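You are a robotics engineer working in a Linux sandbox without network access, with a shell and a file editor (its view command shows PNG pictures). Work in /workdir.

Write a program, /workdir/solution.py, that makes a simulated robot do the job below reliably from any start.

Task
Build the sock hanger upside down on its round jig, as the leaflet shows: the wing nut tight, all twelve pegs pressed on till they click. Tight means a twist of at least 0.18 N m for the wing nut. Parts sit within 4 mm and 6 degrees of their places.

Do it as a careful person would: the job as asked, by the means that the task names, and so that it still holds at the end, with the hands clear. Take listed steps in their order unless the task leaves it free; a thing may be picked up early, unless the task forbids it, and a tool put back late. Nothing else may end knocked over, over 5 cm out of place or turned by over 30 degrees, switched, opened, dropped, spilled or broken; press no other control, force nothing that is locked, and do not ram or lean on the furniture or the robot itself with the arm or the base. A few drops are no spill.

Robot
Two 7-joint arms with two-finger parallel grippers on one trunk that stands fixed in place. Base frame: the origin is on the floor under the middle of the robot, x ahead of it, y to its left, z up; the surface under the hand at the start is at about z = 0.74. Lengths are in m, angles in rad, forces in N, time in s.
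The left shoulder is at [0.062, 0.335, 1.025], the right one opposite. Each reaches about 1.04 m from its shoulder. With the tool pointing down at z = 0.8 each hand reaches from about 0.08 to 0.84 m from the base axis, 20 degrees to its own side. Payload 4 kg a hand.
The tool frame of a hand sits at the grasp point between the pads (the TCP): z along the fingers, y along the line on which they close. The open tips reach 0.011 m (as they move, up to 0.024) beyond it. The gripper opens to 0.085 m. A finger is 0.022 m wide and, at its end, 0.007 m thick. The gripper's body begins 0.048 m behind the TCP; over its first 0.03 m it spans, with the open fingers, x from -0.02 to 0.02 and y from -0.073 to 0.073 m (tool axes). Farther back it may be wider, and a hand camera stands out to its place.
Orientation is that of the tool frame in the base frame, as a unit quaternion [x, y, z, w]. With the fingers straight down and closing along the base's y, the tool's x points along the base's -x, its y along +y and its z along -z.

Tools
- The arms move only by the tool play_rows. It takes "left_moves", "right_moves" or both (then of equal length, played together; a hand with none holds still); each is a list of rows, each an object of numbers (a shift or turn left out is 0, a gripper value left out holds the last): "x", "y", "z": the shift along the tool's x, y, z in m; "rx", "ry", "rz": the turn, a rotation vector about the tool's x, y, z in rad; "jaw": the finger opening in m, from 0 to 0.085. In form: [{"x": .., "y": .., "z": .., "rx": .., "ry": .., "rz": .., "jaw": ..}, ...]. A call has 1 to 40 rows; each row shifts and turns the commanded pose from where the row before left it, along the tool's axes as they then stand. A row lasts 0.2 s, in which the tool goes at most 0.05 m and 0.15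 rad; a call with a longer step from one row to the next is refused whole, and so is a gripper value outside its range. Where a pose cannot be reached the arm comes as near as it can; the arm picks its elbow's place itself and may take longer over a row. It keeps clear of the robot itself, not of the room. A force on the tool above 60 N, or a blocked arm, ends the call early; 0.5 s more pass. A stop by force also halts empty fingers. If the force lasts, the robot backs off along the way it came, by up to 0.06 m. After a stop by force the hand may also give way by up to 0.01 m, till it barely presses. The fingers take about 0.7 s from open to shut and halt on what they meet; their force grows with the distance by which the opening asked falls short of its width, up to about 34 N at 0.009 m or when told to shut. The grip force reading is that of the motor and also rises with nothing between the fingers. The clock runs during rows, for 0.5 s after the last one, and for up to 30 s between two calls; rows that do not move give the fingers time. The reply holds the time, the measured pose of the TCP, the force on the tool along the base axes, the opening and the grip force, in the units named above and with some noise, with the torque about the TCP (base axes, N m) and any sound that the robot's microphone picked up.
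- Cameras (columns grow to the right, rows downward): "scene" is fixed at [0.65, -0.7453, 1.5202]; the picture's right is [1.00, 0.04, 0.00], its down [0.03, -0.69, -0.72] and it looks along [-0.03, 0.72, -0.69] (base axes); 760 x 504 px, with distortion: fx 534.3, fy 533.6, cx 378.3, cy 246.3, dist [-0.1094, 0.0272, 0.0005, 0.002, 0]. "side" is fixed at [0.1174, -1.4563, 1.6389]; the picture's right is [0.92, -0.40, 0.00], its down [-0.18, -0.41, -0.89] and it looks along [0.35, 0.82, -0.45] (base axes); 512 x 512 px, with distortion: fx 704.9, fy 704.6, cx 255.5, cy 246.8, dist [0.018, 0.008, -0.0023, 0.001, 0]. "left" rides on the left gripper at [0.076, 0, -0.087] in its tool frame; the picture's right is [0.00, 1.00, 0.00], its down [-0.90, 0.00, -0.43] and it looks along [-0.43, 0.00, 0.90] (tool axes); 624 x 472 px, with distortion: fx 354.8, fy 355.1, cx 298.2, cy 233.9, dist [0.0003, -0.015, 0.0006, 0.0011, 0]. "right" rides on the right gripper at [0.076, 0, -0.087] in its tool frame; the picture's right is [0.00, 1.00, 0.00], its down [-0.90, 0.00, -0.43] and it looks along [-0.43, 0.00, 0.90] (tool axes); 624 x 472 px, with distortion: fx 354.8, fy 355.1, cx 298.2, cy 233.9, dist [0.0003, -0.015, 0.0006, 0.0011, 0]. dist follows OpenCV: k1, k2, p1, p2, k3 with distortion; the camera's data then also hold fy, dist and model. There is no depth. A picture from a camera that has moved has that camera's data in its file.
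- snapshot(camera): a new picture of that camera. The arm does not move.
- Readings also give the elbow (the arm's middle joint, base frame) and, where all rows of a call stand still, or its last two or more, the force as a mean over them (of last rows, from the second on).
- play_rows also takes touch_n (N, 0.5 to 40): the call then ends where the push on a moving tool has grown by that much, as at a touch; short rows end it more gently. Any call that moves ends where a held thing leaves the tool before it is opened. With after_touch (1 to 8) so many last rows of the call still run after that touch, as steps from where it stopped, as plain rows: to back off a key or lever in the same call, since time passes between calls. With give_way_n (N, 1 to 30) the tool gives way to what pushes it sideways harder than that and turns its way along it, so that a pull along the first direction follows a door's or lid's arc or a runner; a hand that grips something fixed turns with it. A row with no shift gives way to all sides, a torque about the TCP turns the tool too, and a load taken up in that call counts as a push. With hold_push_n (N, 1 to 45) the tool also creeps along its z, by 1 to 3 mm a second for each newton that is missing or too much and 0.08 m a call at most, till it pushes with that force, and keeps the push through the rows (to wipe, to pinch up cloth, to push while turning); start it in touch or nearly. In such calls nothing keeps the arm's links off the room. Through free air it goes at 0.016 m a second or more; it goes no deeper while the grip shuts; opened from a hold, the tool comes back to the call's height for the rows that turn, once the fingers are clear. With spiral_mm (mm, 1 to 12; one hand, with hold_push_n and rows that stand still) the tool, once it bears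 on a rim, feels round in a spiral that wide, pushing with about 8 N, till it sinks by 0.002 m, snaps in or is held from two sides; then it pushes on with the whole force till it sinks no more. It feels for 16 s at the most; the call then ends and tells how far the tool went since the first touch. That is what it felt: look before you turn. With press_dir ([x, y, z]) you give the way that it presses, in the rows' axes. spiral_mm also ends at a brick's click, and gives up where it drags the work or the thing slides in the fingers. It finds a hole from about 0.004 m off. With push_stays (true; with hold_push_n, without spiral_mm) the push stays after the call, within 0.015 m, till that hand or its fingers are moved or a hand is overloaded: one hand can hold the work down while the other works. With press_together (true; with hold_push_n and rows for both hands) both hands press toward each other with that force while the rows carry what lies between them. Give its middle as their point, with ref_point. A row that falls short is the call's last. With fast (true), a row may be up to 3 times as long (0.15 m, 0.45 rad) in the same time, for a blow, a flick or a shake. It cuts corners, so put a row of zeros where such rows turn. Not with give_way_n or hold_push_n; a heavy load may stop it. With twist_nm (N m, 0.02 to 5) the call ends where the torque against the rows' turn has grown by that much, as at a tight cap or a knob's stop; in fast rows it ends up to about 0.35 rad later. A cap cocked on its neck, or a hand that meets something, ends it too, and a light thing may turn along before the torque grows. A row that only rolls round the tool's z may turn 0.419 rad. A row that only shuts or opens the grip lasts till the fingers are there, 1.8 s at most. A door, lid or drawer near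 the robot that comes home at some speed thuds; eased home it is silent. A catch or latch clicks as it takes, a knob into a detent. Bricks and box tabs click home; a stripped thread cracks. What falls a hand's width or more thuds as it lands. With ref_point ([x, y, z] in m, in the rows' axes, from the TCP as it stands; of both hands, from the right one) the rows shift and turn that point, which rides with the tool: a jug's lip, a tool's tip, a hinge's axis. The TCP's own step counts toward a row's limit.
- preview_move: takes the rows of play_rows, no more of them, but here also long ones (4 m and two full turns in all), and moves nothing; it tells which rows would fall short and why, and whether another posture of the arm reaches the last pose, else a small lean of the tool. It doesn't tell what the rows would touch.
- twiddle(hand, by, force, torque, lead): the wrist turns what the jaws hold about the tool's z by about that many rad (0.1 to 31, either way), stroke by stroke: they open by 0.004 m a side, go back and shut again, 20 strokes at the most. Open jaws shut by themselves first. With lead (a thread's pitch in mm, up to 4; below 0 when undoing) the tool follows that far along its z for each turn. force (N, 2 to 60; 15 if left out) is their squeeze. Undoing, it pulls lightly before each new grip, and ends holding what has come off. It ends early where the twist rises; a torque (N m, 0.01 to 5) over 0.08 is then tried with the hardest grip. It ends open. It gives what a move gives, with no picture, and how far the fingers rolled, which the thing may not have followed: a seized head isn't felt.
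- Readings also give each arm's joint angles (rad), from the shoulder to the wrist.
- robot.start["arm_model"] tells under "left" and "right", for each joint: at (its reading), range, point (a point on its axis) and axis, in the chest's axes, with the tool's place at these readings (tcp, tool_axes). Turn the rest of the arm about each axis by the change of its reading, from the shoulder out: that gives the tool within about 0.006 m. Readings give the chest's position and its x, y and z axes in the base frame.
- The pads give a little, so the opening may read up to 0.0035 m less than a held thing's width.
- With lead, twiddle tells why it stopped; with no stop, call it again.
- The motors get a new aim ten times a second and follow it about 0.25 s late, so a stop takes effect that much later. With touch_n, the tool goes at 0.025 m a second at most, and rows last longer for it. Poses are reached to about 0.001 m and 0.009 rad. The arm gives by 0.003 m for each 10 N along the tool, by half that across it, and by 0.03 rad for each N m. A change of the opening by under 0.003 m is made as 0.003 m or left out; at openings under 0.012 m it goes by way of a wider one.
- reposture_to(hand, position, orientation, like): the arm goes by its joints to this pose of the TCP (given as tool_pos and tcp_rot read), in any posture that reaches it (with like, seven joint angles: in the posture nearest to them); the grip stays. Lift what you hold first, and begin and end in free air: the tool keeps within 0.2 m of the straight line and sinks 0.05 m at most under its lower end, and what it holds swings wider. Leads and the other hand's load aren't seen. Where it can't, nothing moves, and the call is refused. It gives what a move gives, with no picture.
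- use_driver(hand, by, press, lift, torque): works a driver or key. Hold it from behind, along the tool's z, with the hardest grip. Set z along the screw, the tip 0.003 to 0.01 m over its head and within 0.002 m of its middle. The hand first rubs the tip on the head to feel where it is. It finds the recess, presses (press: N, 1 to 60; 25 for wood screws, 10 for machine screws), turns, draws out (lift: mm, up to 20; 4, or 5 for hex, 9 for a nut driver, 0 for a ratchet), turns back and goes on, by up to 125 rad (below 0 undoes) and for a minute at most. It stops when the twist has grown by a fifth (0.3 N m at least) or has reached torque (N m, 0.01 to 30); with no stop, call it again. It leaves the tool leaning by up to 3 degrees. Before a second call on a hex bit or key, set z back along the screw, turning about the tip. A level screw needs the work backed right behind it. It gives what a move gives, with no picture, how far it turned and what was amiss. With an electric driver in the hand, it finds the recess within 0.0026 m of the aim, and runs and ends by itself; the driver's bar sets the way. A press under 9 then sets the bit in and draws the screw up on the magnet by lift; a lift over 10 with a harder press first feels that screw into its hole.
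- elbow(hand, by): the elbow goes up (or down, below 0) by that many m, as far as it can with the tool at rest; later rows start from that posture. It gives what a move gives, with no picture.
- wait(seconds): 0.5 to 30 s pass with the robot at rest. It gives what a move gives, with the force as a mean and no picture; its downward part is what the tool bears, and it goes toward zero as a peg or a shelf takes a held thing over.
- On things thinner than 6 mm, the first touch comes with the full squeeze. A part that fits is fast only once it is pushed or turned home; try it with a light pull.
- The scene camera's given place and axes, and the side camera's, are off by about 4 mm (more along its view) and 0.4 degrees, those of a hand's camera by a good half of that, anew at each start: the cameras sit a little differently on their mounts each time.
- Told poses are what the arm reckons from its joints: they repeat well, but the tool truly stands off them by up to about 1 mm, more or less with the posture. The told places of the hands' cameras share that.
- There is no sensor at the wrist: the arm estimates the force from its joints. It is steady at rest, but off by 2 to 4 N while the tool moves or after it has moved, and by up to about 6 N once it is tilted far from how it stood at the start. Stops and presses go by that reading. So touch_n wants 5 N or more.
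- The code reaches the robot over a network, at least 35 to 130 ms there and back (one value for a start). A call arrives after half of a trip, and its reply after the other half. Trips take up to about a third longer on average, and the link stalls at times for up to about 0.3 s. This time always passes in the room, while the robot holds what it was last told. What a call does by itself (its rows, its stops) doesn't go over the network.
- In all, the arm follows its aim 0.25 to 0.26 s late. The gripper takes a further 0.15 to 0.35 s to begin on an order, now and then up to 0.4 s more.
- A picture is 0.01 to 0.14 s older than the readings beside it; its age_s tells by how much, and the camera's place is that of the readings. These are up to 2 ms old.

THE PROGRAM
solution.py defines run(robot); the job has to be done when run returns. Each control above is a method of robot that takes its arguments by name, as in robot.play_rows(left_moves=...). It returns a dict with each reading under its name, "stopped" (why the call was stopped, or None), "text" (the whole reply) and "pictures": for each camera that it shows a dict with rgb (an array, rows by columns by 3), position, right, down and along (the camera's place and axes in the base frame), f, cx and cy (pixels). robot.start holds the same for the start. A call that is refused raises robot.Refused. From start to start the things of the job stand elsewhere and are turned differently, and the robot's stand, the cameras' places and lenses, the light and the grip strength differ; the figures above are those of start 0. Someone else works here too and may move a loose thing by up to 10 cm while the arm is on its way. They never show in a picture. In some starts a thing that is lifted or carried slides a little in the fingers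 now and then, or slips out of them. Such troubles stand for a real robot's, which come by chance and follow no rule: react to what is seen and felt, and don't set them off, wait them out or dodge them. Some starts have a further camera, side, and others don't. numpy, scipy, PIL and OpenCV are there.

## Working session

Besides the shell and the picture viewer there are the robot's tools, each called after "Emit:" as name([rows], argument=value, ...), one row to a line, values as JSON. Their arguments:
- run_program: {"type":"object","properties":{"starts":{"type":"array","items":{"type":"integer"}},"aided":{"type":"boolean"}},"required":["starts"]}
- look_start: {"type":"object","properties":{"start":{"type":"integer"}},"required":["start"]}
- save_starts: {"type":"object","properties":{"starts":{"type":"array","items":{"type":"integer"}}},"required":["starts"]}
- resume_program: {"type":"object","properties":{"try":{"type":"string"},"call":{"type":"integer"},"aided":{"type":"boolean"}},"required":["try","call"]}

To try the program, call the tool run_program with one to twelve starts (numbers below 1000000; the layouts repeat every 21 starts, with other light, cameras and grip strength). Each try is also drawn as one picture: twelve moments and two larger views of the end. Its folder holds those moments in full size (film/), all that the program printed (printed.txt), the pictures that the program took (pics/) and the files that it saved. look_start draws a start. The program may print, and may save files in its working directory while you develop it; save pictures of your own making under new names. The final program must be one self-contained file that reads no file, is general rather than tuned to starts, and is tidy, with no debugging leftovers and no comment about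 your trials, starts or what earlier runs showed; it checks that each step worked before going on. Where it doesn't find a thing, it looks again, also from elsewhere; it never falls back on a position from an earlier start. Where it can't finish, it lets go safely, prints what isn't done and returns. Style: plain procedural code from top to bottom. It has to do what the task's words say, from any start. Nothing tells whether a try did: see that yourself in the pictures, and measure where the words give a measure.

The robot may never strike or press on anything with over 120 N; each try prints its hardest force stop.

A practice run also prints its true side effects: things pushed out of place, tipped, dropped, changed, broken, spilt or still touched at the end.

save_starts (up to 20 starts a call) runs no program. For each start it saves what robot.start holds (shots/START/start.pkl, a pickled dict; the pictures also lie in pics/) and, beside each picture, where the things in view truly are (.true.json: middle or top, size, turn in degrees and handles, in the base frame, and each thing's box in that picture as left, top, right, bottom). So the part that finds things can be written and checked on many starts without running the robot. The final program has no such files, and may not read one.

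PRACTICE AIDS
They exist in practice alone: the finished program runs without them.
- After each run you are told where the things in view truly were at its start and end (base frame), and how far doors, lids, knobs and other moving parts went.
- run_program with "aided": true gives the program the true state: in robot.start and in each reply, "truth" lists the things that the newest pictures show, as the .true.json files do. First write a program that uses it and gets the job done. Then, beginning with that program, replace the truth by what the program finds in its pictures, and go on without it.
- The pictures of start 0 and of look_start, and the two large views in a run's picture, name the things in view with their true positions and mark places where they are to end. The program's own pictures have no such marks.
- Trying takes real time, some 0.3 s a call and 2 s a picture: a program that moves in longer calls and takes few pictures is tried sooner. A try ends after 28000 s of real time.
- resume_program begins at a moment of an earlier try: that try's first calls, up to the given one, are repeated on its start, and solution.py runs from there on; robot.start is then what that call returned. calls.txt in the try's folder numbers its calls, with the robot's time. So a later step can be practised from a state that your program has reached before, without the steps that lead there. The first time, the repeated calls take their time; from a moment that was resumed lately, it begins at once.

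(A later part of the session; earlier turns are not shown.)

```bash
cd /workdir && cat src/a_base.py src/b_models.py src/c_vision.py
```

```text
"""Builds the sock hanger on its jig: six arms, the cover, the wing nut, then the inner and the outer pegs.

Every part is found in the hand cameras' pictures by fitting its shape to the edges seen there.
Poses are 4 x 4 matrices in the base frame; lengths are in m, except that shapes are drawn in mm.
"""
import functools
import itertools

import cv2
import numpy as np
from scipy.ndimage import minimum_filter1d
from scipy.spatial.transform import Rotation

MM = 0.001
DEG = np.pi / 180
UP = np.array([0.0, 0.0, 1.0])


# ---------------------------------------------------------------- frames

def frame(position=(0, 0, 0), rotvec=(0, 0, 0)):
    pose = np.eye(4)
    pose[:3, :3] = cv2.Rodrigues(np.array(rotvec, float))[0]
    pose[:3, 3] = position
    return pose


def spin(angle):
    return frame(rotvec=(0, 0, angle))


def raised(pose, height):
    return frame(height * UP) @ pose


def inv(pose):
    back = np.eye(4)
    back[:3, :3] = pose[:3, :3].T
    back[:3, 3] = -pose[:3, :3].T @ pose[:3, 3]
    return back


def apply(pose, points):
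    return np.asarray(points, float) @ pose[:3, :3].T + pose[:3, 3]


def rotvec_of(pose):
    return Rotation.from_matrix(pose[:3, :3]).as_rotvec()


def length(vectors):
    return np.linalg.norm(vectors, axis=-1)


def unit(vectors):
    return vectors / np.maximum(length(vectors), 1e-12)[..., None]


def azimuth(vector):
    return np.arctan2(vector[1], vector[0])


def level_way(angle):
    return np.array([np.cos(angle), np.sin(angle), 0.0])


def yaw_of(pose):
    return azimuth(pose[:3, 0])


def is_upright(pose):
    return pose[2, 2] > 0.95


def without(items, item):
    return [other for other in items if other is not item]


def nearest_turn(angle, wanted, period=2 * np.pi):
    return angle + period * np.round((wanted - angle) / period)


# ---------------------------------------------------------------- shapes

def circle(radius, x=0.0, y=0.0, corners=16):
    angles = 2 * np.pi * np.arange(corners) / corners
    return np.stack([x + radius * np.cos(angles), y + radius * np.sin(angles)], 1)


def turned(outline, angle):
    return np.array(outline, float) @ spin(angle)[:2, :2].T


def loop(outline, z):
    return [(x, y, z) for x, y in list(outline) + [outline[0]]]


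def prism(outline, low, high, top=None):
    return np.array([loop(outline, low)[:-1], loop(outline if top is None else top, high)[:-1]], float)


def box(x0, x1, y0, y1, low, high):
    return prism([(x0, y0), (x1, y0), (x1, y1), (x0, y1)], low, high)


def plate(profile, half_thickness, side=1):
    """A flat solid drawn in the x-z plane, mirrored in x where side is -1."""
    return prism(profile, -half_thickness, half_thickness)[..., [0, 2, 1]] * (side, 1, 1)


def shape(solids=(), lines=()):
    """A body made of convex solids (two rings of corners each) and of lines that show on it."""
    corners, edges, sides, planes, starts, marks = [], [], [], [], [], []
    for solid in solids:
        count, first, face = solid.shape[1], len(corners), len(planes)
        low, high = solid * MM
        normals = np.r_[np.cross(np.roll(low, -1, 0) - high, np.roll(high, -1, 0) - low),
                        [np.cross(ring, np.roll(ring, -1, 0)).sum(0) for ring in (low, high)]]
        anchors = np.r_[low, low[:1], high[:1]]
        normals = unit(normals * np.sign(((anchors - solid.mean((0, 1)) * MM) * normals).sum(1))[:, None])
        starts.append(face)
        planes += list(np.c_[normals, -(normals * anchors).sum(1)])
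        corners += list(low) + list(high)
        for i in range(count):
            j = (i + 1) % count
            edges += [(first + i, first + j), (first + count + i, first + count + j), (first + j, first + count + j)]
            sides += [(face + i, face + count), (face + i, face + count + 1), (face + i, face + j)]
    dots = [np.linspace(corners[a], corners[b], int(length(corners[a] - corners[b]) / (6 * MM)) + 2) for a, b in edges]
    dots += [solid.mean((0, 1))[None] * MM for solid in solids]
    for line in lines:
        marks += [(len(corners) + i, len(corners) + i + 1) for i in range(len(line) - 1)]
        corners += list(np.array(line, float) * MM)
    return {"solids": [solid.reshape(-1, 3) * MM for solid in solids], "corners": np.array(corners),
            "edges": np.array(edges, int).reshape(-1, 2), "sides": np.array(sides, int).reshape(-1, 2),
            "planes": np.array(planes).reshape(-1, 4), "starts": np.array(starts, int),
            "marks": np.array(marks, int).reshape(-1, 2),
            "dots": np.unique(np.concatenate(dots + [np.zeros((0, 3))]).round(5), axis=0)}


def first_hit(body, eye, points):
    """Where the rays from the eye to the points first meet the body, as a share of their length."""
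    if not body["solids"] or not len(points):
        return np.full(len(points), np.inf)
    normals = body["planes"][:, :3]
    rate = (points - eye) @ normals.T
    share = -(normals @ eye + body["planes"][:, 3]) / np.where(np.abs(rate) < 1e-12, 1e-12, rate)
    enter = np.maximum.reduceat(np.where(rate <= -1e-12, share, 0), body["starts"], axis=1)
    leave = np.minimum.reduceat(np.where(rate > -1e-12, share, np.inf), body["starts"], axis=1)
    return np.where(enter < leave, enter, np.inf).min(1)


def gap_between(body, pose, other, other_pose, enough=0.02):
    """The free space between two bodies, counted up to enough; below zero where they overlap."""
    gap = enough
    for solid, dots, relative in ((body, other["dots"], inv(pose) @ other_pose),
                                  (other, body["dots"], inv(other_pose) @ pose)):
        dots = apply(relative, dots)
        dots = dots[((dots > solid["corners"].min(0) - enough) & (dots < solid["corners"].max(0) + enough)).all(1)]
        if len(dots):
            heights = dots @ solid["planes"][:, :3].T + solid["planes"][:, 3]
            gap = min(gap, np.maximum.reduceat(heights, solid["starts"], axis=1).min())
    return gap


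# ---------------------------------------------------------------- the hanger's parts and the jig

JIG_HEIGHT = 82.5 * MM
JIG_RADIUS = 154 * MM
PIN_RADIUS = 21 * MM
BOLT_TOP = 34.9 * MM
ARM_HEIGHT = 11 * MM
STUD_TOP = 20.2 * MM
STUDS = (63.5 * MM, 116 * MM)
COVER_HEIGHT = 9.2 * MM
PEG_HEIGHT = 68 * MM
BOARD_HEIGHT = 10.5 * MM


def hub_shape():
    block = [(28.35, -6.8), (37.3, -12.4), (39.4, 0), (37.3, 12.4), (28.35, 6.8)]
    blocks = [turned(block, (30 + 60 * k) * DEG) for k in range(6)]
    pins = circle(PIN_RADIUS / MM, corners=6)
    solids = [prism(outline, 0, 7.46) for outline in blocks]
    solids += [prism(circle(3, *pin, corners=8), 0, 9.9) for pin in pins] + [prism(circle(4), 0, 33.9)]
    lines = [loop(outline, 7.46) for outline in blocks] + [loop(circle(2.13, *pin, corners=12), 10.9) for pin in pins]
    return shape(solids, lines + [loop(circle(3.06, corners=12), 34.9)])


def arm_shapes():
    """The whole arm; then its top and its two flanks alone, as only the face that is up stands out in a picture."""
    def studs(radius):
        return [prism(circle(radius, x / MM, corners=12), 10.7, 19.9) for x in STUDS]

    return ([shape([prism(circle(7.05), low, 10.7), box(5.5, 129.7, -6.27, 6.27, low, 10.7), *studs(2.8)], [loop(circle(3.6), 10.3)])
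             for low in (0, 10)]
            + [shape([box(-4.5, 129.7, side * 5.5, side * 6.27, 0.2, 10.7), *studs(2.3)]) for side in (1, -1)])


def peg_shape():
    solids = [prism(circle(6.63), 0, 10.5), box(-2, 2, -4.7, 4.7, 10.5, 38)]
    lever = [[(8.6, 13.2), (11, 13.6), (7.4, 38.3), (2, 38.3)], [(0, 38.3), (7.4, 38.3), (7.2, 55.3), (0, 55.3)],
             [(0, 55.3), (7.2, 55.3), (3.7, 66.7), (2.9, 67.9), (0, 64.3)]]
    lips = [[(side * 3.1, -5.3, 67.9), (side * 3.1, 5.3, 67.9)] for side in (-1, 1)]
    return shape(solids + [plate(profile, 5.8, side) for profile in lever for side in (-1, 1)], lips)


def nut_shape():
    wing = [(7, 2.4), (16.2, 5.6), (21.8, 14.1), (20.3, 21.8), (14.1, 21.8), (7, 12.8)]
    solids = [prism(circle(8.1, corners=24), 0, 12.4, circle(8.8, corners=24))]
    return shape(solids + [plate(wing, 2.24, side) for side in (-1, 1)], [loop(circle(4.3), 11.7)])


def cover_shape():
    return shape([prism(circle(26.5, corners=48), 0, 9.2)], [loop(circle(4.5), 8.5)])


def excess(more, less, low, high):
    return np.clip(((more - less) / (more + less + 20) - low) / (high - low), 0, 1)


def tints(rgb):
    """For each colour of part, a picture that is about 1 higher on such a part than beside it."""
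    red, green, blue = np.moveaxis(rgb, 2, 0)
    return {"red": excess(red, green + np.maximum(green - blue, 0), 0.04, 0.28), "blue": excess(blue, red, 0.08, 0.35),
            "yellow": excess(green, blue, 0.15, 0.6), "white": np.log(rgb.min(2) + 10) / 0.4}


def lying(tip, roll):
    return frame(rotvec=(tip * DEG, 0, 0)) @ spin(roll * DEG)


# Of each kind of part: "period" is the turn after which it looks the same, "turns" are the ways in which it may sit
# in its place, and "rests" those in which it may lie about. "grips" are points (mm) to move it by. A fallen one is
# stood up by its "pinch" (point, width) and rights itself from a tilt of "slack" degrees.
ARM_BODY, *ARM_FACES = arm_shapes()
HUB = {"name": "hub", "body": hub_shape(), "tint": None}
HUB_DISC = {"name": "hub", "body": shape([prism(circle(41, corners=48), 0, 6)]), "tint": "blue", "period": 6 * DEG,
            "middle": (0, 0, 3 * MM)}
ARM = {"name": "arm", "count": 6, "body": ARM_BODY, "tint": "white", "middle": (61 * MM, 0, 5.5 * MM),
       "period": 360 * DEG, "turns": [0], "rests": [np.eye(4), lying(90, 0), lying(-90, 0)],
       "grips": [(48, 0, 6), (84, 0, 6), (63.5, 0, 18)], "pinch": ((63.5, 0, 23), 0.0056), "slack": 35}
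COVER = {"name": "cover", "count": 1, "body": cover_shape(), "tint": "blue", "middle": (0, 0, 4.6 * MM),
         "period": 6 * DEG, "turns": range(0, 360, 30), "rests": [np.eye(4)],
         "grips": [(0, 0, 4.6)], "pinch": ((0, 0, 4.6), 0.053), "slack": 40}
NUT = {"name": "wing nut", "count": 1, "body": nut_shape(), "tint": "yellow", "middle": (0, 0, 9 * MM),
       "period": 180 * DEG, "turns": range(0, 360, 15), "rests": [np.eye(4), lying(87, 17), lying(87, -17), lying(108, 0)],
       "grips": [(0, 0, 7), (20, 0, 18), (-20, 0, 18)], "pinch": ((0, 0, 16), 0.0425), "slack": 12}
PEG = {"name": "peg", "count": 12, "body": peg_shape(), "tint": "red", "middle": (0, 0, 34 * MM),
       "period": 180 * DEG, "turns": [0, 180], "rests": [np.eye(4), lying(91, 0), lying(95, 90)],
       "grips": [(0, 0, 48), (0, 0, 30), (0, 0, 62), (0, 0, 5)], "pinch": ((0, 0, 48), 0.014), "slack": 0}
JIG = shape([prism(circle(JIG_RADIUS / MM, corners=48), -13, 0)])
BOARD_PATCH = shape([box(-30, 30, -30, 30, -10.5, -4), prism(circle(2.6, corners=8), -4, 9)])


# ---------------------------------------------------------------- the hands

OPEN = 0.085
MOUNT = frame((0.0755, 0, -0.0872), (0, -25.5 * DEG, 0)) @ spin(90 * DEG)


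def tip_length(opening):
    """How far the finger tips reach beyond the TCP; they swing on links."""
    return np.sqrt(0.05715 ** 2 - (opening / 2 - 0.0055) ** 2) - 0.03275


def finger_solids(opening):
    inner, tip = opening / 2 / MM, tip_length(opening) / MM
    links = [(inner + 3, tip - 38), (inner + 14, tip - 37), (inner + 33, tip - 44), (68, -70), (7, -84)]
    links = np.array([[(side * (14.5 + 0.085 * (tip - 37 - z)), y, z) for y, z in links] for side in (-1, 1)])
    finger = [box(-11, 11, inner, inner + 7, tip - 38, tip), box(-9, 9, inner + 7, inner + 13.5, tip - 40, tip - 6), links]
    palm = plate([(-20, -48), (20, -48), (43, -85), (-43, -85)], 16)[..., [1, 0, 2]]
    return [solid * (1, side, 1) for solid in finger for side in (-1, 1)] + [palm]


@functools.lru_cache(maxsize=None)
def hand_shape(opening):
    camera = plate([(35, -127), (77, -116), (99, -106), (89, -83), (64, -93), (35, -115)], 16)
    return shape(finger_solids(opening) + [camera, box(-20, 20, -68, 68, -100, -70), box(-57, -30, -20, 20, -122, -84),
                                           prism(circle(40, corners=12), -350, -100), box(30, 80, -48, 48, -172, -138)])


def pads_shape():
    """The edges of the two wide open pads, as the hand's own camera sees them."""
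    lines, tip, root = [], 10.8, -26.6
    for side in (-1, 1):
        face, seam, back = side * 42.55, side * 44.05, side * 49.15
        lines += [[(11, back, tip - 3), (11, back, root + 1)], [(11, seam, tip - 3), (11, seam, root + 1)],
                  [(11, back - 0.7 * side, root), (11, seam + 0.7 * side, root)],
                  [(-11, face, tip - 4), (-11, face, root + 1)], [(8, face, tip), (-8, face, tip)],
                  [(-11, face + 0.4 * side, root), (-11, face + 2.5 * side, root)],
                  [(10.5, back - side, tip - 2.8), (10.5, face + side, tip - 2.8)]]
    return shape(lines=lines)


PADS = {"name": "pads", "body": pads_shape(), "tint": None}


# ---------------------------------------------------------------- fitting shapes to pictures

OUTLINE_BIAS = 0.4  # pixels by which blur and glare may move a whole outline in or out
ALL_WAYS = circle(1, corners=24)[:12]


def make_view(picture, hand):
    told = np.eye(4)
    left, _, right = np.linalg.svd(np.array([picture["right"], picture["down"], picture["along"]]).T)
    told[:3, :3], told[:3, 3] = left @ right, picture["position"]
    tool = told @ inv(MOUNT)
    rgb = cv2.GaussianBlur(np.asarray(picture["rgb"], np.float32), (0, 0), 0.6)
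    return {"rgb": rgb, "tints": tints(rgb), "tool": tool, "camera": tool @ hand["mount error"] @ MOUNT,
            "focal": np.array([picture["f"], picture.get("fy", picture["f"])]), "centre": (picture["cx"], picture["cy"]),
            "dist": picture.get("dist", np.zeros(5)), "fingers": shape(finger_solids(hand["opening"]))}


def project(view, points):
    seen = apply(inv(view["camera"]), points)
    flat = np.clip(seen[..., :2] / np.maximum(seen[..., 2:], 1e-3), -1.6, 1.6)
    x, y = flat[..., 0], flat[..., 1]
    k1, k2, p1, p2, k3 = view["dist"]
    r2 = x * x + y * y
    gain = 1 + r2 * (k1 + r2 * (k2 + r2 * k3))
    return np.stack([x * gain + 2 * p1 * x * y + p2 * (r2 + 2 * x * x),
                     y * gain + p1 * (r2 + 2 * y * y) + 2 * p2 * x * y], -1) * view["focal"] + view["centre"]


def sample(image, pixels, border=cv2.BORDER_REPLICATE):
    if not pixels.size:
        return np.zeros(pixels.shape[:-1] + image.shape[2:], np.float32)
    return cv2.remap(image, pixels.astype(np.float32), None, cv2.INTER_LINEAR, borderMode=border)


def visible_edges(view, part, pose, others):
    """Points, 3 pixels apart, on the lines and the outline of a part, with the way across the edge at each."""
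    body = ARM_FACES[np.argmax([pose[2, 2], pose[2, 1], -pose[2, 1]])] if part is ARM else part["body"]
    eye = apply(inv(pose), view["camera"][:3, 3])
    facing = body["planes"][:, :3] @ eye + body["planes"][:, 3] > 0
    outline = (facing[body["sides"][:, 0]] != facing[body["sides"][:, 1]]) & (part["tint"] is not None)
    pairs = np.r_[body["edges"][outline], body["marks"]]
    outward = np.r_[body["planes"][body["sides"][outline], :3].sum(1), np.zeros((len(body["marks"]), 3))]
    pixels = project(view, apply(pose, body["corners"]))
    spans = np.minimum(length(pixels[pairs[:, 0]] - pixels[pairs[:, 1]]), 600)
    ends = np.cumsum(spans)
    at = np.arange(1.5, ends[-1], 3.0)
    which = np.searchsorted(ends, at)
    first, last = body["corners"][pairs[which, 0]], body["corners"][pairs[which, 1]]
    points = last + (first - last) * ((ends[which] - at) / spans[which])[:, None]
    distance = length(points - eye)
    across = unit(np.cross(last - first, points - eye)) * (distance / view["focal"][0])[:, None]
    across *= np.where((across * outward[which]).sum(1) < 0, -1, 1)[:, None]
    on_outline = which < outline.sum()
    free = np.isinf(np.minimum(first_hit(body, eye, points + 0.7 * across), first_hit(body, eye, points + 2.5 * across)))
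    keep = np.where(on_outline, free, first_hit(body, eye, points) > 1 - MM / distance)
    for other, other_pose, same_colour in others:
        relative = inv(other_pose) @ pose
        for side in (-3, 3):
            hit = first_hit(other, apply(relative, eye), apply(relative, points[keep] + side * across[keep]))
            keep[keep] = np.isinf(hit) if same_colour else hit > 1 - MM / distance[keep]
    where = project(view, apply(pose, points))
    normal = project(view, apply(pose, points + across)) - where
    along = unit(project(view, apply(pose, points + 1e-4 * unit(last - first))) - where)
    normal = unit(normal - along * (normal * along).sum(1, keepdims=True))
    keep &= ((where > 4) & (where < np.array(view["rgb"].shape[1::-1]) - 5)).all(1)
    return {"points": points[keep], "where": where[keep], "normal": normal[keep], "outline": on_outline[keep],
            "leeway": np.maximum(1, 0.55 * MM * view["focal"][0] / distance[keep])}


def match_edges(view, part, edges, width):
    """For each edge point, the pixel on the picture's edge that goes with it, and how much that counts."""
    steps = np.arange(-width - 2, width + 2.01, 0.5)
    normal = edges["normal"]
    line = edges["where"][:, None] + steps[None, :, None] * normal[:, None]
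    profile = sum(sample(view["rgb"], line + k * normal[:, None, ::-1] * (-1, 1)) for k in (-1, 0, 1)) / 3
    slope = length(profile[:, 2:] - profile[:, :-2]) / np.sqrt(profile.mean((1, 2)) / 120 + 0.05)[:, None]
    if part["tint"]:
        tint = np.pad(sample(view["tints"][part["tint"]], line), ((0, 0), (3, 3)), "edge")
        slope *= np.where(edges["outline"][:, None], np.clip((tint[:, :-8] - tint[:, 8:]) / 0.25, 0, 1), 1)
    middle, steps = slope[:, 1:-1], steps[2:-2]
    merit = middle / (middle + 25)
    rows = np.arange(len(normal))
    shifts = np.mgrid[-width:width + 1, -width:width + 1].reshape(2, -1).T
    shifts = shifts[length(shifts) <= width]
    votes = merit[rows, np.round((shifts @ normal.T - steps[0]) * 2).astype(int)].sum(1)
    expected = normal @ shifts[np.argmax(votes * (1 - 0.2 * (length(shifts) / width) ** 2))]
    merit *= (middle >= slope[:, :-2]) & (middle >= slope[:, 2:])
    merit *= np.exp(-0.5 * ((steps - expected[:, None]) / (1 + width / 3)) ** 2)
    best = merit.argmax(1)
    before, peak, after = (slope[rows, best + k] for k in range(3))
    offset = steps[best] + 0.25 * np.clip((before - after) / np.minimum(before - 2 * peak + after, -1e-6), -1, 1)
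    weight = np.where(merit[rows, best] > 0, np.clip((peak - 4) / 12, 0, 1), 0)
    return edges["where"] + offset[:, None] * normal, weight


def fit(sights, poses_for, spread, widths, ways=ALL_WAYS):
    """Sets unknowns, expected within their spread of zero, so that modelled edges meet those in the pictures.

    Each sight is (view, part, bodies that may hide it); poses_for gives each sight's pose for the unknowns.
    Gives the unknowns and, for each sight, the share of its edges that fit (in the worst of the ways) and their number.
    """
    x = np.zeros(len(spread))
    for width in widths:
        found = []
        for (view, part, others), pose in zip(sights, poses_for(x * spread)):
            edges = visible_edges(view, part, pose, others)
            found.append((view, edges, *match_edges(view, part, edges, width)))
        if not any(len(weight) for *_, weight in found):
            return x * spread, np.zeros(len(sights)), np.zeros(len(sights))

        def misses(unknowns):
            return np.concatenate([((project(view, apply(pose, edges["points"])) - target) * edges["normal"]).sum(1)
                                   for (view, edges, target, _), pose in zip(found, poses_for(unknowns * spread))])

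        weight = np.concatenate([weight for *_, weight in found])
        miss = misses(x)
        slopes = np.stack([(misses(x + 0.01 * step) - miss) / 0.01 for step in np.eye(len(x))], 1)
        outlines = np.concatenate([edges["outline"] for _, edges, _, _ in found])
        slopes = np.c_[slopes, OUTLINE_BIAS * outlines]
        trust = weight
        for scale in np.geomspace(width, max(0.35, width / 8), 8):
            change = -np.linalg.solve(slopes.T @ (slopes * trust[:, None]) + np.eye(len(x) + 1),
                                      slopes.T @ (trust * miss) + np.r_[x, 0])
            trust = weight / (1 + ((miss + slopes @ change) / scale) ** 2)
        x = x + change[:-1]
    leeway = np.concatenate([edges["leeway"] for _, edges, _, _ in found])
    counts = np.array([len(weight) for *_, weight in found])
    good = np.split(weight * (np.abs(miss + slopes @ change) < leeway), np.cumsum(counts)[:-1])
    facing = [(edges["normal"] @ ways.T) ** 2 for _, edges, _, _ in found]
    shares = [((fits @ faces + 1.5 * fits.sum() / (len(fits) + 6)) / (faces.sum(0) + 1.5)).min() for fits, faces in zip(good, facing)]
    return x * spread, np.array(shares), counts


def best_fit(result):
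    return result[1]


def locate(views, part, pose, spread, others=(), pivot=None, widths=(10, 6, 3, 2, 2), ways=ALL_WAYS):
    """Refines a part's pose; spread is in mm and degrees about the pivot. Also gives the share of edges that fit."""
    pivot = frame(apply(pose, part.get("middle", (0, 0, 0)))) if pivot is None else pivot

    def poses_for(x):
        return [pivot @ frame(x[:3] * MM, x[3:] * DEG) @ inv(pivot) @ pose] * len(views)

    sights = [(view, part, [(view["fingers"], view["tool"], False), *others]) for view in views]
    x, shares, counts = fit(sights, poses_for, np.array(spread, float), widths, ways)
    return poses_for(x)[0], np.average(shares, weights=counts + 1)


# ---------------------------------------------------------------- searching pictures for parts

CELL = 2 * MM


def paint(image, outlines, value):
    for corners in outlines:
        cv2.fillConvexPoly(image, cv2.convexHull(np.round(corners * 16).astype(np.int32)), value, cv2.LINE_8, 4)
    return image


def footprint(body, pose, size):
    """The body seen from straight above, less its hole, on a grid of 2 * size + 1 cells a side."""
    def cells(points):
        return (apply(pose, points)[:, :2] / CELL + size) * 4 + 1.5

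    image = paint(np.zeros((8 * size + 4,) * 2, np.float32), [cells(solid) for solid in body["solids"]], 1)
    if len(body["marks"]) > 2 and is_upright(pose):
        paint(image, [cells(body["corners"][body["marks"][:, 0]])], 0)
    return cv2.resize(image, None, fx=0.25, fy=0.25, interpolation=cv2.INTER_AREA)


def likely_places(view, part, rest, floor, screens):
    """Poses, best first, in which the part's footprint matches its colour; it lies as rest says, on this floor."""
    free = np.ones(view["rgb"].shape[:2], np.float32)
    for body, pose in [(view["fingers"], view["tool"]), *screens]:
        paint(free, [project(view, apply(pose, solid)) for solid in body["solids"]], 0)
    free = cv2.erode(free, np.ones((5, 5), np.uint8))
    eye, axis = view["camera"][:3, 3], view["camera"][:3, 2]
    half = min(0.36, 1.1 * (eye[2] - floor) + 0.04)
    steps = np.arange(-half, half, CELL)
    grid = np.stack([*np.meshgrid(steps, steps), 0 * np.outer(steps, steps)], -1)
    grid += eye + axis * (floor - eye[2]) / min(axis[2], -0.7) * (1, 1, 0) + UP * (floor - eye[2])
    corners = apply(rest, part["body"]["corners"])
    height = np.ptp(corners[:, 2])
    layers = [project(view, grid + UP * z) for z in np.arange(7 * MM, max(height - 0.015, 8 * MM), 0.02)]
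    known = np.min([sample(free, layer, cv2.BORDER_CONSTANT) for layer in layers], 0)
    tint = np.min([sample(view["tints"][part["tint"]], layer) for layer in layers], 0)
    tint -= tint.mean()
    centred = frame(-np.r_[apply(rest, part["middle"])[:2], corners[:, 2].min()]) @ rest
    size = int(length(apply(centred, part["body"]["corners"])[:, :2]).max() / CELL) + 5
    best, best_turn = np.zeros_like(tint), np.zeros_like(tint)
    period = part["period"] if is_upright(rest) else 2 * np.pi
    for turn in np.arange(0, period - 1e-6, 5 * DEG if size > 25 else 15 * DEG):
        inside = footprint(part["body"], spin(turn) @ centred, size)
        window = cv2.dilate(inside, cv2.getStructuringElement(cv2.MORPH_ELLIPSE, (9, 9)))
        count, total, squares, covered, on_part = (
            cv2.filter2D(image, -1, kernel, borderType=cv2.BORDER_CONSTANT)
            for image, kernel in ((known, window), (known * tint, window), (known * tint * tint, window),
                                  (known, inside), (known * tint, inside)))
        count = np.maximum(count, 1)
        variance = np.maximum(covered - covered ** 2 / count, 1) * (np.abs(squares - total ** 2 / count) + 0.03 * count)
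        match = (on_part - covered * total / count) / np.sqrt(variance) * np.clip(covered / inside.sum() / 0.7, 0, 1)
        best_turn = np.where(match > best, turn, best_turn)
        best = np.maximum(best, match)
    peaks = np.argwhere((best == cv2.dilate(best, np.ones((11, 11), np.uint8))) & (best > 0.45))
    return [frame(grid[i, j]) @ spin(best_turn[i, j]) @ centred for i, j in sorted(peaks, key=lambda p: -best[tuple(p)])]


def search(view, part, rest, floor, screens):
    """The parts of this kind that the view shows lying as rest says on this floor: (pose, share of edges that fit)."""
    middle, others = frame(part["middle"]), [(body, pose, False) for body, pose in screens]
    if part is ARM:
        tries = [frame((slide, 0, 0)) for slide in (-7 * MM, 0, 7 * MM)]
    elif part is PEG and is_upright(rest):
        tries = [spin(turn * DEG) for turn in range(0, 180, 30)]
    else:
        tries = [np.eye(4)]
    found = []
    for place in likely_places(view, part, rest, floor, screens)[:20]:
        fits = [locate([view], part, place @ middle @ change @ inv(middle), (3, 3, 0.3, 0.2, 0.2, 10), others,
                       widths=(5, 3, 2, 2)) for change in tries]
        found.append(max(fits, key=best_fit))
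    return found
```

```bash
cd /workdir && cat src/d_motion.py src/e_find.py
```

```text
# ---------------------------------------------------------------- moving a hand

DOWNWARD = np.diag([-1.0, 1.0, -1.0, 1.0])
WRIST = (0, 0, -0.3095)
EASY_REACH, FULL_REACH = 0.724, 0.7315


class Stuck(Exception):
    """The job cannot go on."""


def hand_pose(position, yaw, pitch=0.0):
    """Fingers down, the camera looking along yaw; a positive pitch leans the wrist to the camera's side."""
    return frame(position, (0, 0, yaw)) @ frame(rotvec=(0, -pitch, 0)) @ DOWNWARD


def split(pose):
    """A tool pose as six numbers that blend well: position, lean about x and y, and yaw."""
    lean = unit(np.cross(UP, -pose[:3, 2])) * np.arccos(np.clip(-pose[2, 2], -1, 1))
    return np.r_[pose[:3, 3], lean[:2], yaw_of(frame(rotvec=-lean) @ pose @ DOWNWARD)]


def join(numbers):
    return frame(numbers[:3], (*numbers[3:5], 0)) @ spin(numbers[5]) @ DOWNWARD


def blend(start, goal, turn=None, step=0.04):
    """Poses from start to goal, a row apart; turn is the change of yaw, the short way if left out."""
    first, last = split(start), split(goal)
    last[5] = nearest_turn(last[5], first[5] + (turn or 0))
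    change = last - first
    count = int(max(length(change[:3]) / step, (length(change[3:5]) + abs(change[5])) / 0.14)) + 1
    return [join(first + change * k / count) for k in range(1, count + 1)]


def stretch(hand, pose):
    return length(apply(pose, WRIST) - hand["shoulder"])


def bearing(hand, pose):
    return azimuth(apply(pose, WRIST) - hand["shoulder"])


def within_reach(hand, pose):
    """The pose, drawn level toward the shoulder as far as the arm needs."""
    out = apply(pose, WRIST) - hand["shoulder"]
    spare = np.sqrt(max(FULL_REACH ** 2 - out[2] ** 2, 0.04)) - length(out[:2])
    return frame(min(spare, 0) * level_way(azimuth(out))) @ pose


def take_readings(job, reply):
    for name in ("left", "right"):
        job[name].update(pose=frame(reply[name + "_tool_pos"], Rotation.from_quat(reply[name + "_tcp_rot"]).as_rotvec()),
                         opening=reply[name + "_opening"], roll=reply[name + "_joint angles"][6],
                         force=np.array(reply[name + "_force"]))
    job["heard"] += "".join(line for line in reply.get("text", "").splitlines() if line.startswith("heard"))
    return reply


def play(job, hand, rows, **options):
    for start in range(0, len(rows), 40):
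        reply = take_readings(job, job["robot"].play_rows(**{hand["name"] + "_moves": rows[start:start + 40]}, **options))
        if reply["stopped"]:
            break
    return reply


def rows_through(start, poses, step=0.045):
    rows = []
    for goal in poses:
        for pose in blend(start, goal, step=step):
            change = inv(start) @ pose
            rows.append(dict(zip(("x", "y", "z", "rx", "ry", "rz"), np.r_[change[:3, 3], rotvec_of(change)].tolist())))
            start = pose
    return rows


def move(job, hand, *poses, jaw=None, step=0.045, **options):
    """Takes the tool through the poses and lets it come to rest."""
    rows = rows_through(hand["pose"], poses, step) + [{"x": 0.0}] * 2
    if jaw is not None:
        rows[0]["jaw"] = jaw
    return play(job, hand, rows, **options)


def set_jaw(job, hand, opening):
    return play(job, hand, [{"jaw": opening}])


def wound_yaw(hand):
    """The tool's yaw, with whole turns counted as the last joint is wound."""
    return nearest_turn(split(hand["pose"])[5], bearing(hand, hand["pose"]) + np.pi + hand["roll sense"] * hand["roll"])


def roll(job, hand, angle, step=0.4, **options):
    """Turns the tool about its own axis, clockwise as seen from above."""
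    count = int(abs(angle) / step) + 1
    return play(job, hand, [{"rz": angle / count}] * count + [{"x": 0.0}], **options)


def carry_lift(job, pose, load):
    """How far the tool has to rise for the fingers and their load to pass over everything."""
    points = [(x, y, 0.025) for x in (-0.012, 0.012) for y in (-0.05, 0.05)] + [(0.1, 0, -0.08)]
    if load:
        points = np.r_[points, apply(inv(load["grasp"]), load["part"]["body"]["corners"])]
    return max(0.0, job["ceiling"] - apply(pose, points)[:, 2].min())


def travel(job, hand, goal, jaw=None):
    """Goes up, across and down to the goal, turning the way that the last joint's range allows."""
    start, load = hand["pose"], hand["load"]
    turn = nearest_turn(split(goal)[5], bearing(hand, goal) + np.pi) - wound_yaw(hand)
    start, end = (raised(pose, carry_lift(job, pose, load)) for pose in (start, goal))
    across = [within_reach(hand, raised(pose, carry_lift(job, pose, load))) for pose in [start] + blend(start, end, turn)]
    return move(job, hand, *across, within_reach(hand, goal), jaw=jaw)


def park(job, hand):
    travel(job, hand, hand_pose(hand["shoulder"] * (1, 1.2, 1) + (0.36, 0, 0.03), np.pi), jaw=OPEN)


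def change_hands(job):
    """Parks the hand that is at work and gives the work to the other one."""
    park(job, job["hand"])
    job["hand"] = job["left"] if job["hand"] is job["right"] else job["right"]


def look(job, hand):
    view = make_view(job["robot"].snapshot(camera=hand["name"])["pictures"][hand["name"]], hand)
    hand["pose"] = view["tool"]
    return view


def look_from(job, hand, target, distance, swing=0.0, pitch=-22 * DEG, lean=0.0):
    """A picture with the target in the part of the view that the fingers leave free; lean takes it from the side."""
    pose = hand_pose(target, azimuth(hand["shoulder"] - target) + swing, pitch) @ frame(rotvec=(lean, 0, 0))
    travel(job, hand, pose @ frame(-MOUNT[:3, 3] - distance * np.array([-0.24, 0, 0.97])), jaw=OPEN)
    return look(job, hand)


# ---------------------------------------------------------------- keeping track of the hanger

GOOD_FIT = 0.55


def find_hub(job, hand):
    """Finds the hub, and from it and the open pads how this hand's camera really sits."""
    floor = job["table"] + JIG_HEIGHT
    guesses = [job["hub"][:2, 3]] * 2 if "hub" in job else []
    for x, y in guesses + [(0.68, 0), (0.62, 0.15), (0.62, -0.15), (0.78, 0), (0.55, 0)]:
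        places = [job["hub"]] if guesses else likely_places(
            look_from(job, hand, np.array([x, y, floor]), 0.3), HUB_DISC, np.eye(4), floor, [])
        guesses = guesses[1:]
        if not places:
            continue
        views = [look_from(job, hand, places[0][:3, 3], 0.17, swing * DEG) for swing in (-50, 50)]
        hub, share = max((locate(views[:1], HUB, places[0] @ spin(turn * DEG), (4, 4, 8, 0.2, 0.2, 6), widths=(20, 10, 5, 2))
                          for turn in range(0, 60, 12)), key=best_fit)

        def frames(x):
            return [frame(six[:3] * MM, six[3:] * DEG) for six in x.reshape(-1, 6)]

        def poses_for(x):
            shift, mount, *slack = frames(x)
            return ([view["tool"] @ inv(error @ mount) @ inv(view["tool"]) @ hub @ shift for view, error in zip(views, slack)]
                    + [view["tool"] @ inv(mount) for view in views])

        sights = [(view, HUB, [(view["fingers"], view["tool"], False)]) for view in views] + [(view, PADS, []) for view in views]
        spread = np.r_[3, 3, 3, 0.1, 0.1, 3, 2.5, 2.5, 2.5, 0.3, 0.3, 0.3, [0.3, 0.3, 0.3, 0.1, 0.1, 0.05] * 2]
        x, shares, _ = fit(sights, poses_for, spread, (28, 18, 10, 5, 3, 2, 2))
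        if shares.min() > GOOD_FIT:
            shift, hand["mount error"], *_ = frames(x)
            job["hub"] = frame((hub @ shift)[:3, 3]) @ spin(yaw_of(hub @ shift))
            job["table"] = job["hub"][2, 3] - JIG_HEIGHT
            job["ceiling"] = job["hub"][2, 3] + BOLT_TOP + 0.008
            return
    raise Stuck("the hub was not found")


def new_place(part, seat, on=None):
    """A place for a part, on the hub or on another part; play is how the part stands off it once it is in."""
    return {"part": part, "seat": seat, "on": on, "play": np.eye(4)}


def where(job, place):
    return where(job, place["on"]) @ place["seat"] @ place["play"] if place else job["hub"]


def built(job, part):
    return [place for place in job["built"] if place["part"] is part]


def built_bodies(job, besides=None):
    return [(place["part"]["body"], where(job, place)) for place in without(job["built"], besides)]


def screening(bodies):
    return [(body, pose, False) for body, pose in bodies]


def follow_hub(job, view, hidden_by=()):
    """Notes where the hub now stands in the jig, and the arms and the cover on the hub: all of them have some play.

    Gives the share of edges that fit, for the hub and for each of those parts.
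    """
    places = built(job, ARM) + built(job, COVER)

    def plays_for(x):
        return [frame((a * MM, b * MM, 0), (0, 0, yaw_of(place["play"]) + turn * DEG))
                for place, (a, b, turn) in zip(places, x[4:].reshape(-1, 3))]

    def poses_for(x):
        hub = job["hub"] @ frame(x[:3] * MM, (0, 0, x[3] * DEG))
        return [hub] + [hub @ place["seat"] @ play for place, play in zip(places, plays_for(x))]

    in_front = [(view["fingers"], view["tool"]), *hidden_by]
    sights = [(view, place["part"] if place else HUB, screening(in_front + built_bodies(job, place))) for place in [None] + places]
    spread = np.r_[1.5, 1.5, 1.2, 1.5, [0.25, 0.25, 1.5] * len(places)]
    x, shares, _ = max((fit(sights, poses_for, spread, widths) for widths in ((6, 3, 2, 2), (16, 10, 6, 3, 2, 2))),
                       key=lambda result: result[1].sum())
    if shares.max() > 0.4:
        job["hub"] = raised(poses_for(x)[0], -x[2] * MM)
        for place, play in zip(places, plays_for(x)):
            place["play"] = play
    return shares


# ---------------------------------------------------------------- finding loose parts

ON_FLOOR = (3, 3, 0.4, 0.15, 0.15, 5)
ANYHOW = (4, 4, 8, 10, 10, 10)


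def middle_of(thing):
    return apply(thing["pose"], thing["part"]["middle"])


def bottom_of(thing):
    return apply(thing["pose"], thing["part"]["body"]["corners"])[:, 2].min()


def on_jig(job, thing):
    return bottom_of(thing) > job["hub"][2, 3] - 0.02 and off_centre(job, middle_of(thing)) < JIG_RADIUS + 0.01


def off_centre(job, point):
    return length(point[:2] - job["hub"][:2, 3])


def loose(job, part):
    return [thing for thing in job["loose"] if thing["part"] is part]


def loose_bodies(job, besides=None):
    return [(thing["part"]["body"], thing["pose"]) for thing in without(job["loose"], besides)]


def missing(job, part):
    return part["count"] - len(built(job, part)) - len(loose(job, part))


def note_things(job, part, found):
    """Adds finds to the loose things; of two that overlap, the one that fits its pictures better stays."""
    for pose, share in sorted(found, key=best_fit, reverse=True):
        find = {"part": part, "pose": pose, "share": share}
        middle, height = middle_of(find), bottom_of(find) - job["table"] - JIG_HEIGHT * on_jig(job, find)
        if (share < (0.4 if part is PEG and is_upright(pose) else GOOD_FIT)
                or not -5 * MM < height < 0.025 or middle[0] < 0.45 or length(middle[:2]) > 1.05
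                or any(gap_between(part["body"], pose, body, place) < -2.5 * MM for body, place in built_bodies(job))):
            continue
        rivals = [thing for thing in loose(job, part) if gap_between(part["body"], pose, part["body"], thing["pose"]) < -1.5 * MM]
        if all(share > thing["share"] for thing in rivals):
            job["loose"] = functools.reduce(without, rivals, job["loose"]) + [find]


def scan(job, views, part, thorough):
    """Notes the parts of this kind that the views show upright; if thorough, any new ones, however and wherever they lie."""
    heights = (0, BOARD_HEIGHT) if part is PEG else (0,)
    known = built_bodies(job) + (loose_bodies(job) if thorough else [])
    for rest, height in itertools.product(part["rests"], (0, BOARD_HEIGHT, JIG_HEIGHT)) if thorough else (
            (np.eye(4), height) for height in heights):
        screens = known + ([(JIG, job["hub"])] if height < JIG_HEIGHT else [])
        for view in views:
            found = []
            for pose, _ in search(view, part, rest, job["table"] + height, screens):
                settled, share = locate(views, part, pose, ON_FLOOR, screening(screens), widths=(4, 2, 2))
                found.append((raised(settled, job["table"] + height - bottom_of({"part": part, "pose": settled})), share))
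                if thorough and share < 0.75:
                    propped, share = locate(views, part, pose, ANYHOW, screening(screens), widths=(16, 10, 6, 3, 2, 2))
                    found.append((propped, share - 0.1))
            note_things(job, part, found)


def beside_jig(job, hand, ahead, aside):
    """A point of the table on the hand's own side of the jig."""
    return job["hub"][:3, 3] + (ahead, np.sign(hand["shoulder"][1]) * aside, -JIG_HEIGHT)


def hunt(job, hand, part):
    """Looks for the parts of this kind that are missing, first where one was lost, then all round on the hand's side."""
    def look_round(target, swing, further):
        target = np.r_[target[:2], job["table"] + JIG_HEIGHT * (off_centre(job, target) < JIG_RADIUS and target[2] > job["table"] + 0.05)]
        views = [look_from(job, hand, target, job["ceiling"] - target[2] + 0.14 + further, swing * DEG, pitch * DEG, lean * DEG)
                 for pitch, lean in ((-22, 25), (-5, 0), (-22, -25))]
        scan(job, views, part, True)

    centre, lost_at = job["hub"][:3, 3], job["lost at"]
    near, far, outer = (beside_jig(job, hand, *place) for place in ((-0.08, 0.26), (0.13, 0.24), (0, 0.45)))
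    lookouts = [(target, swing, 0.05) for target in (centre, near, far) for swing in (0, 60, -60)] + [(outer, 0, 0.05)]
    if lost_at is not None:
        lookouts.sort(key=lambda lookout: length(lookout[0] - lost_at) + 0.003 * abs(lookout[1]))
        lookouts[:0] = [(lost_at, (0, 40, -40)[len(job["tried"]) % 3], 0)] * bool(lost_at[1] * np.sign(hand["shoulder"][1]) > -JIG_RADIUS)
    job["lost at"] = None
    for target, swing, further in lookouts:
        if missing(job, part) <= 0:
            break
        known = job["loose"]
        look_round(target, swing, further)
        for thing in functools.reduce(without, known, job["loose"]):
            if length((middle_of(thing) - target)[:2]) > 0.05:
                job["loose"] = without(job["loose"], thing)
                look_round(middle_of(thing), swing, 0)


def survey(job, hand, parts):
    """Finds the parts of these kinds that are laid out on the hand's side of the jig, and the board under the pegs."""
    for ahead, aside, pitch in ((-0.08, 0.28, -16), (0.13, 0.26, -24)):
        views = [look_from(job, hand, beside_jig(job, hand, ahead, aside), 0.34, 0, pitch * DEG, lean * DEG)
                 for lean in (0, -20 * np.sign(hand["shoulder"][1]))]
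        for part in parts:
            scan(job, views, part, False)
    for part in parts:
        hunt(job, hand, part)
    job["board"] = [(BOARD_PATCH, frame(thing["pose"][:3, 3])) for thing in loose(job, PEG) if bottom_of(thing) > job["table"] + 5 * MM]


def note_loss(job, position, thing=None):
    job["lost at"], job["loose"] = position, without(job["loose"], thing)


def look_again(job, hand, thing):
    """Refines a loose thing's pose from where the hand stands. False if it is not there."""
    others = screening(built_bodies(job) + ([] if on_jig(job, thing) else [(JIG, job["hub"])]))
    others += [(other["part"]["body"], other["pose"], other["part"] is thing["part"]) for other in without(job["loose"], thing)]
    pose, share = locate([look(job, hand)], thing["part"], thing["pose"], ON_FLOOR, others)
    if share < 0.33:
        note_loss(job, middle_of(thing), thing)
        return False
    thing["pose"] = raised(pose, thing["pose"][2, 3] - pose[2, 3])
    return True
```

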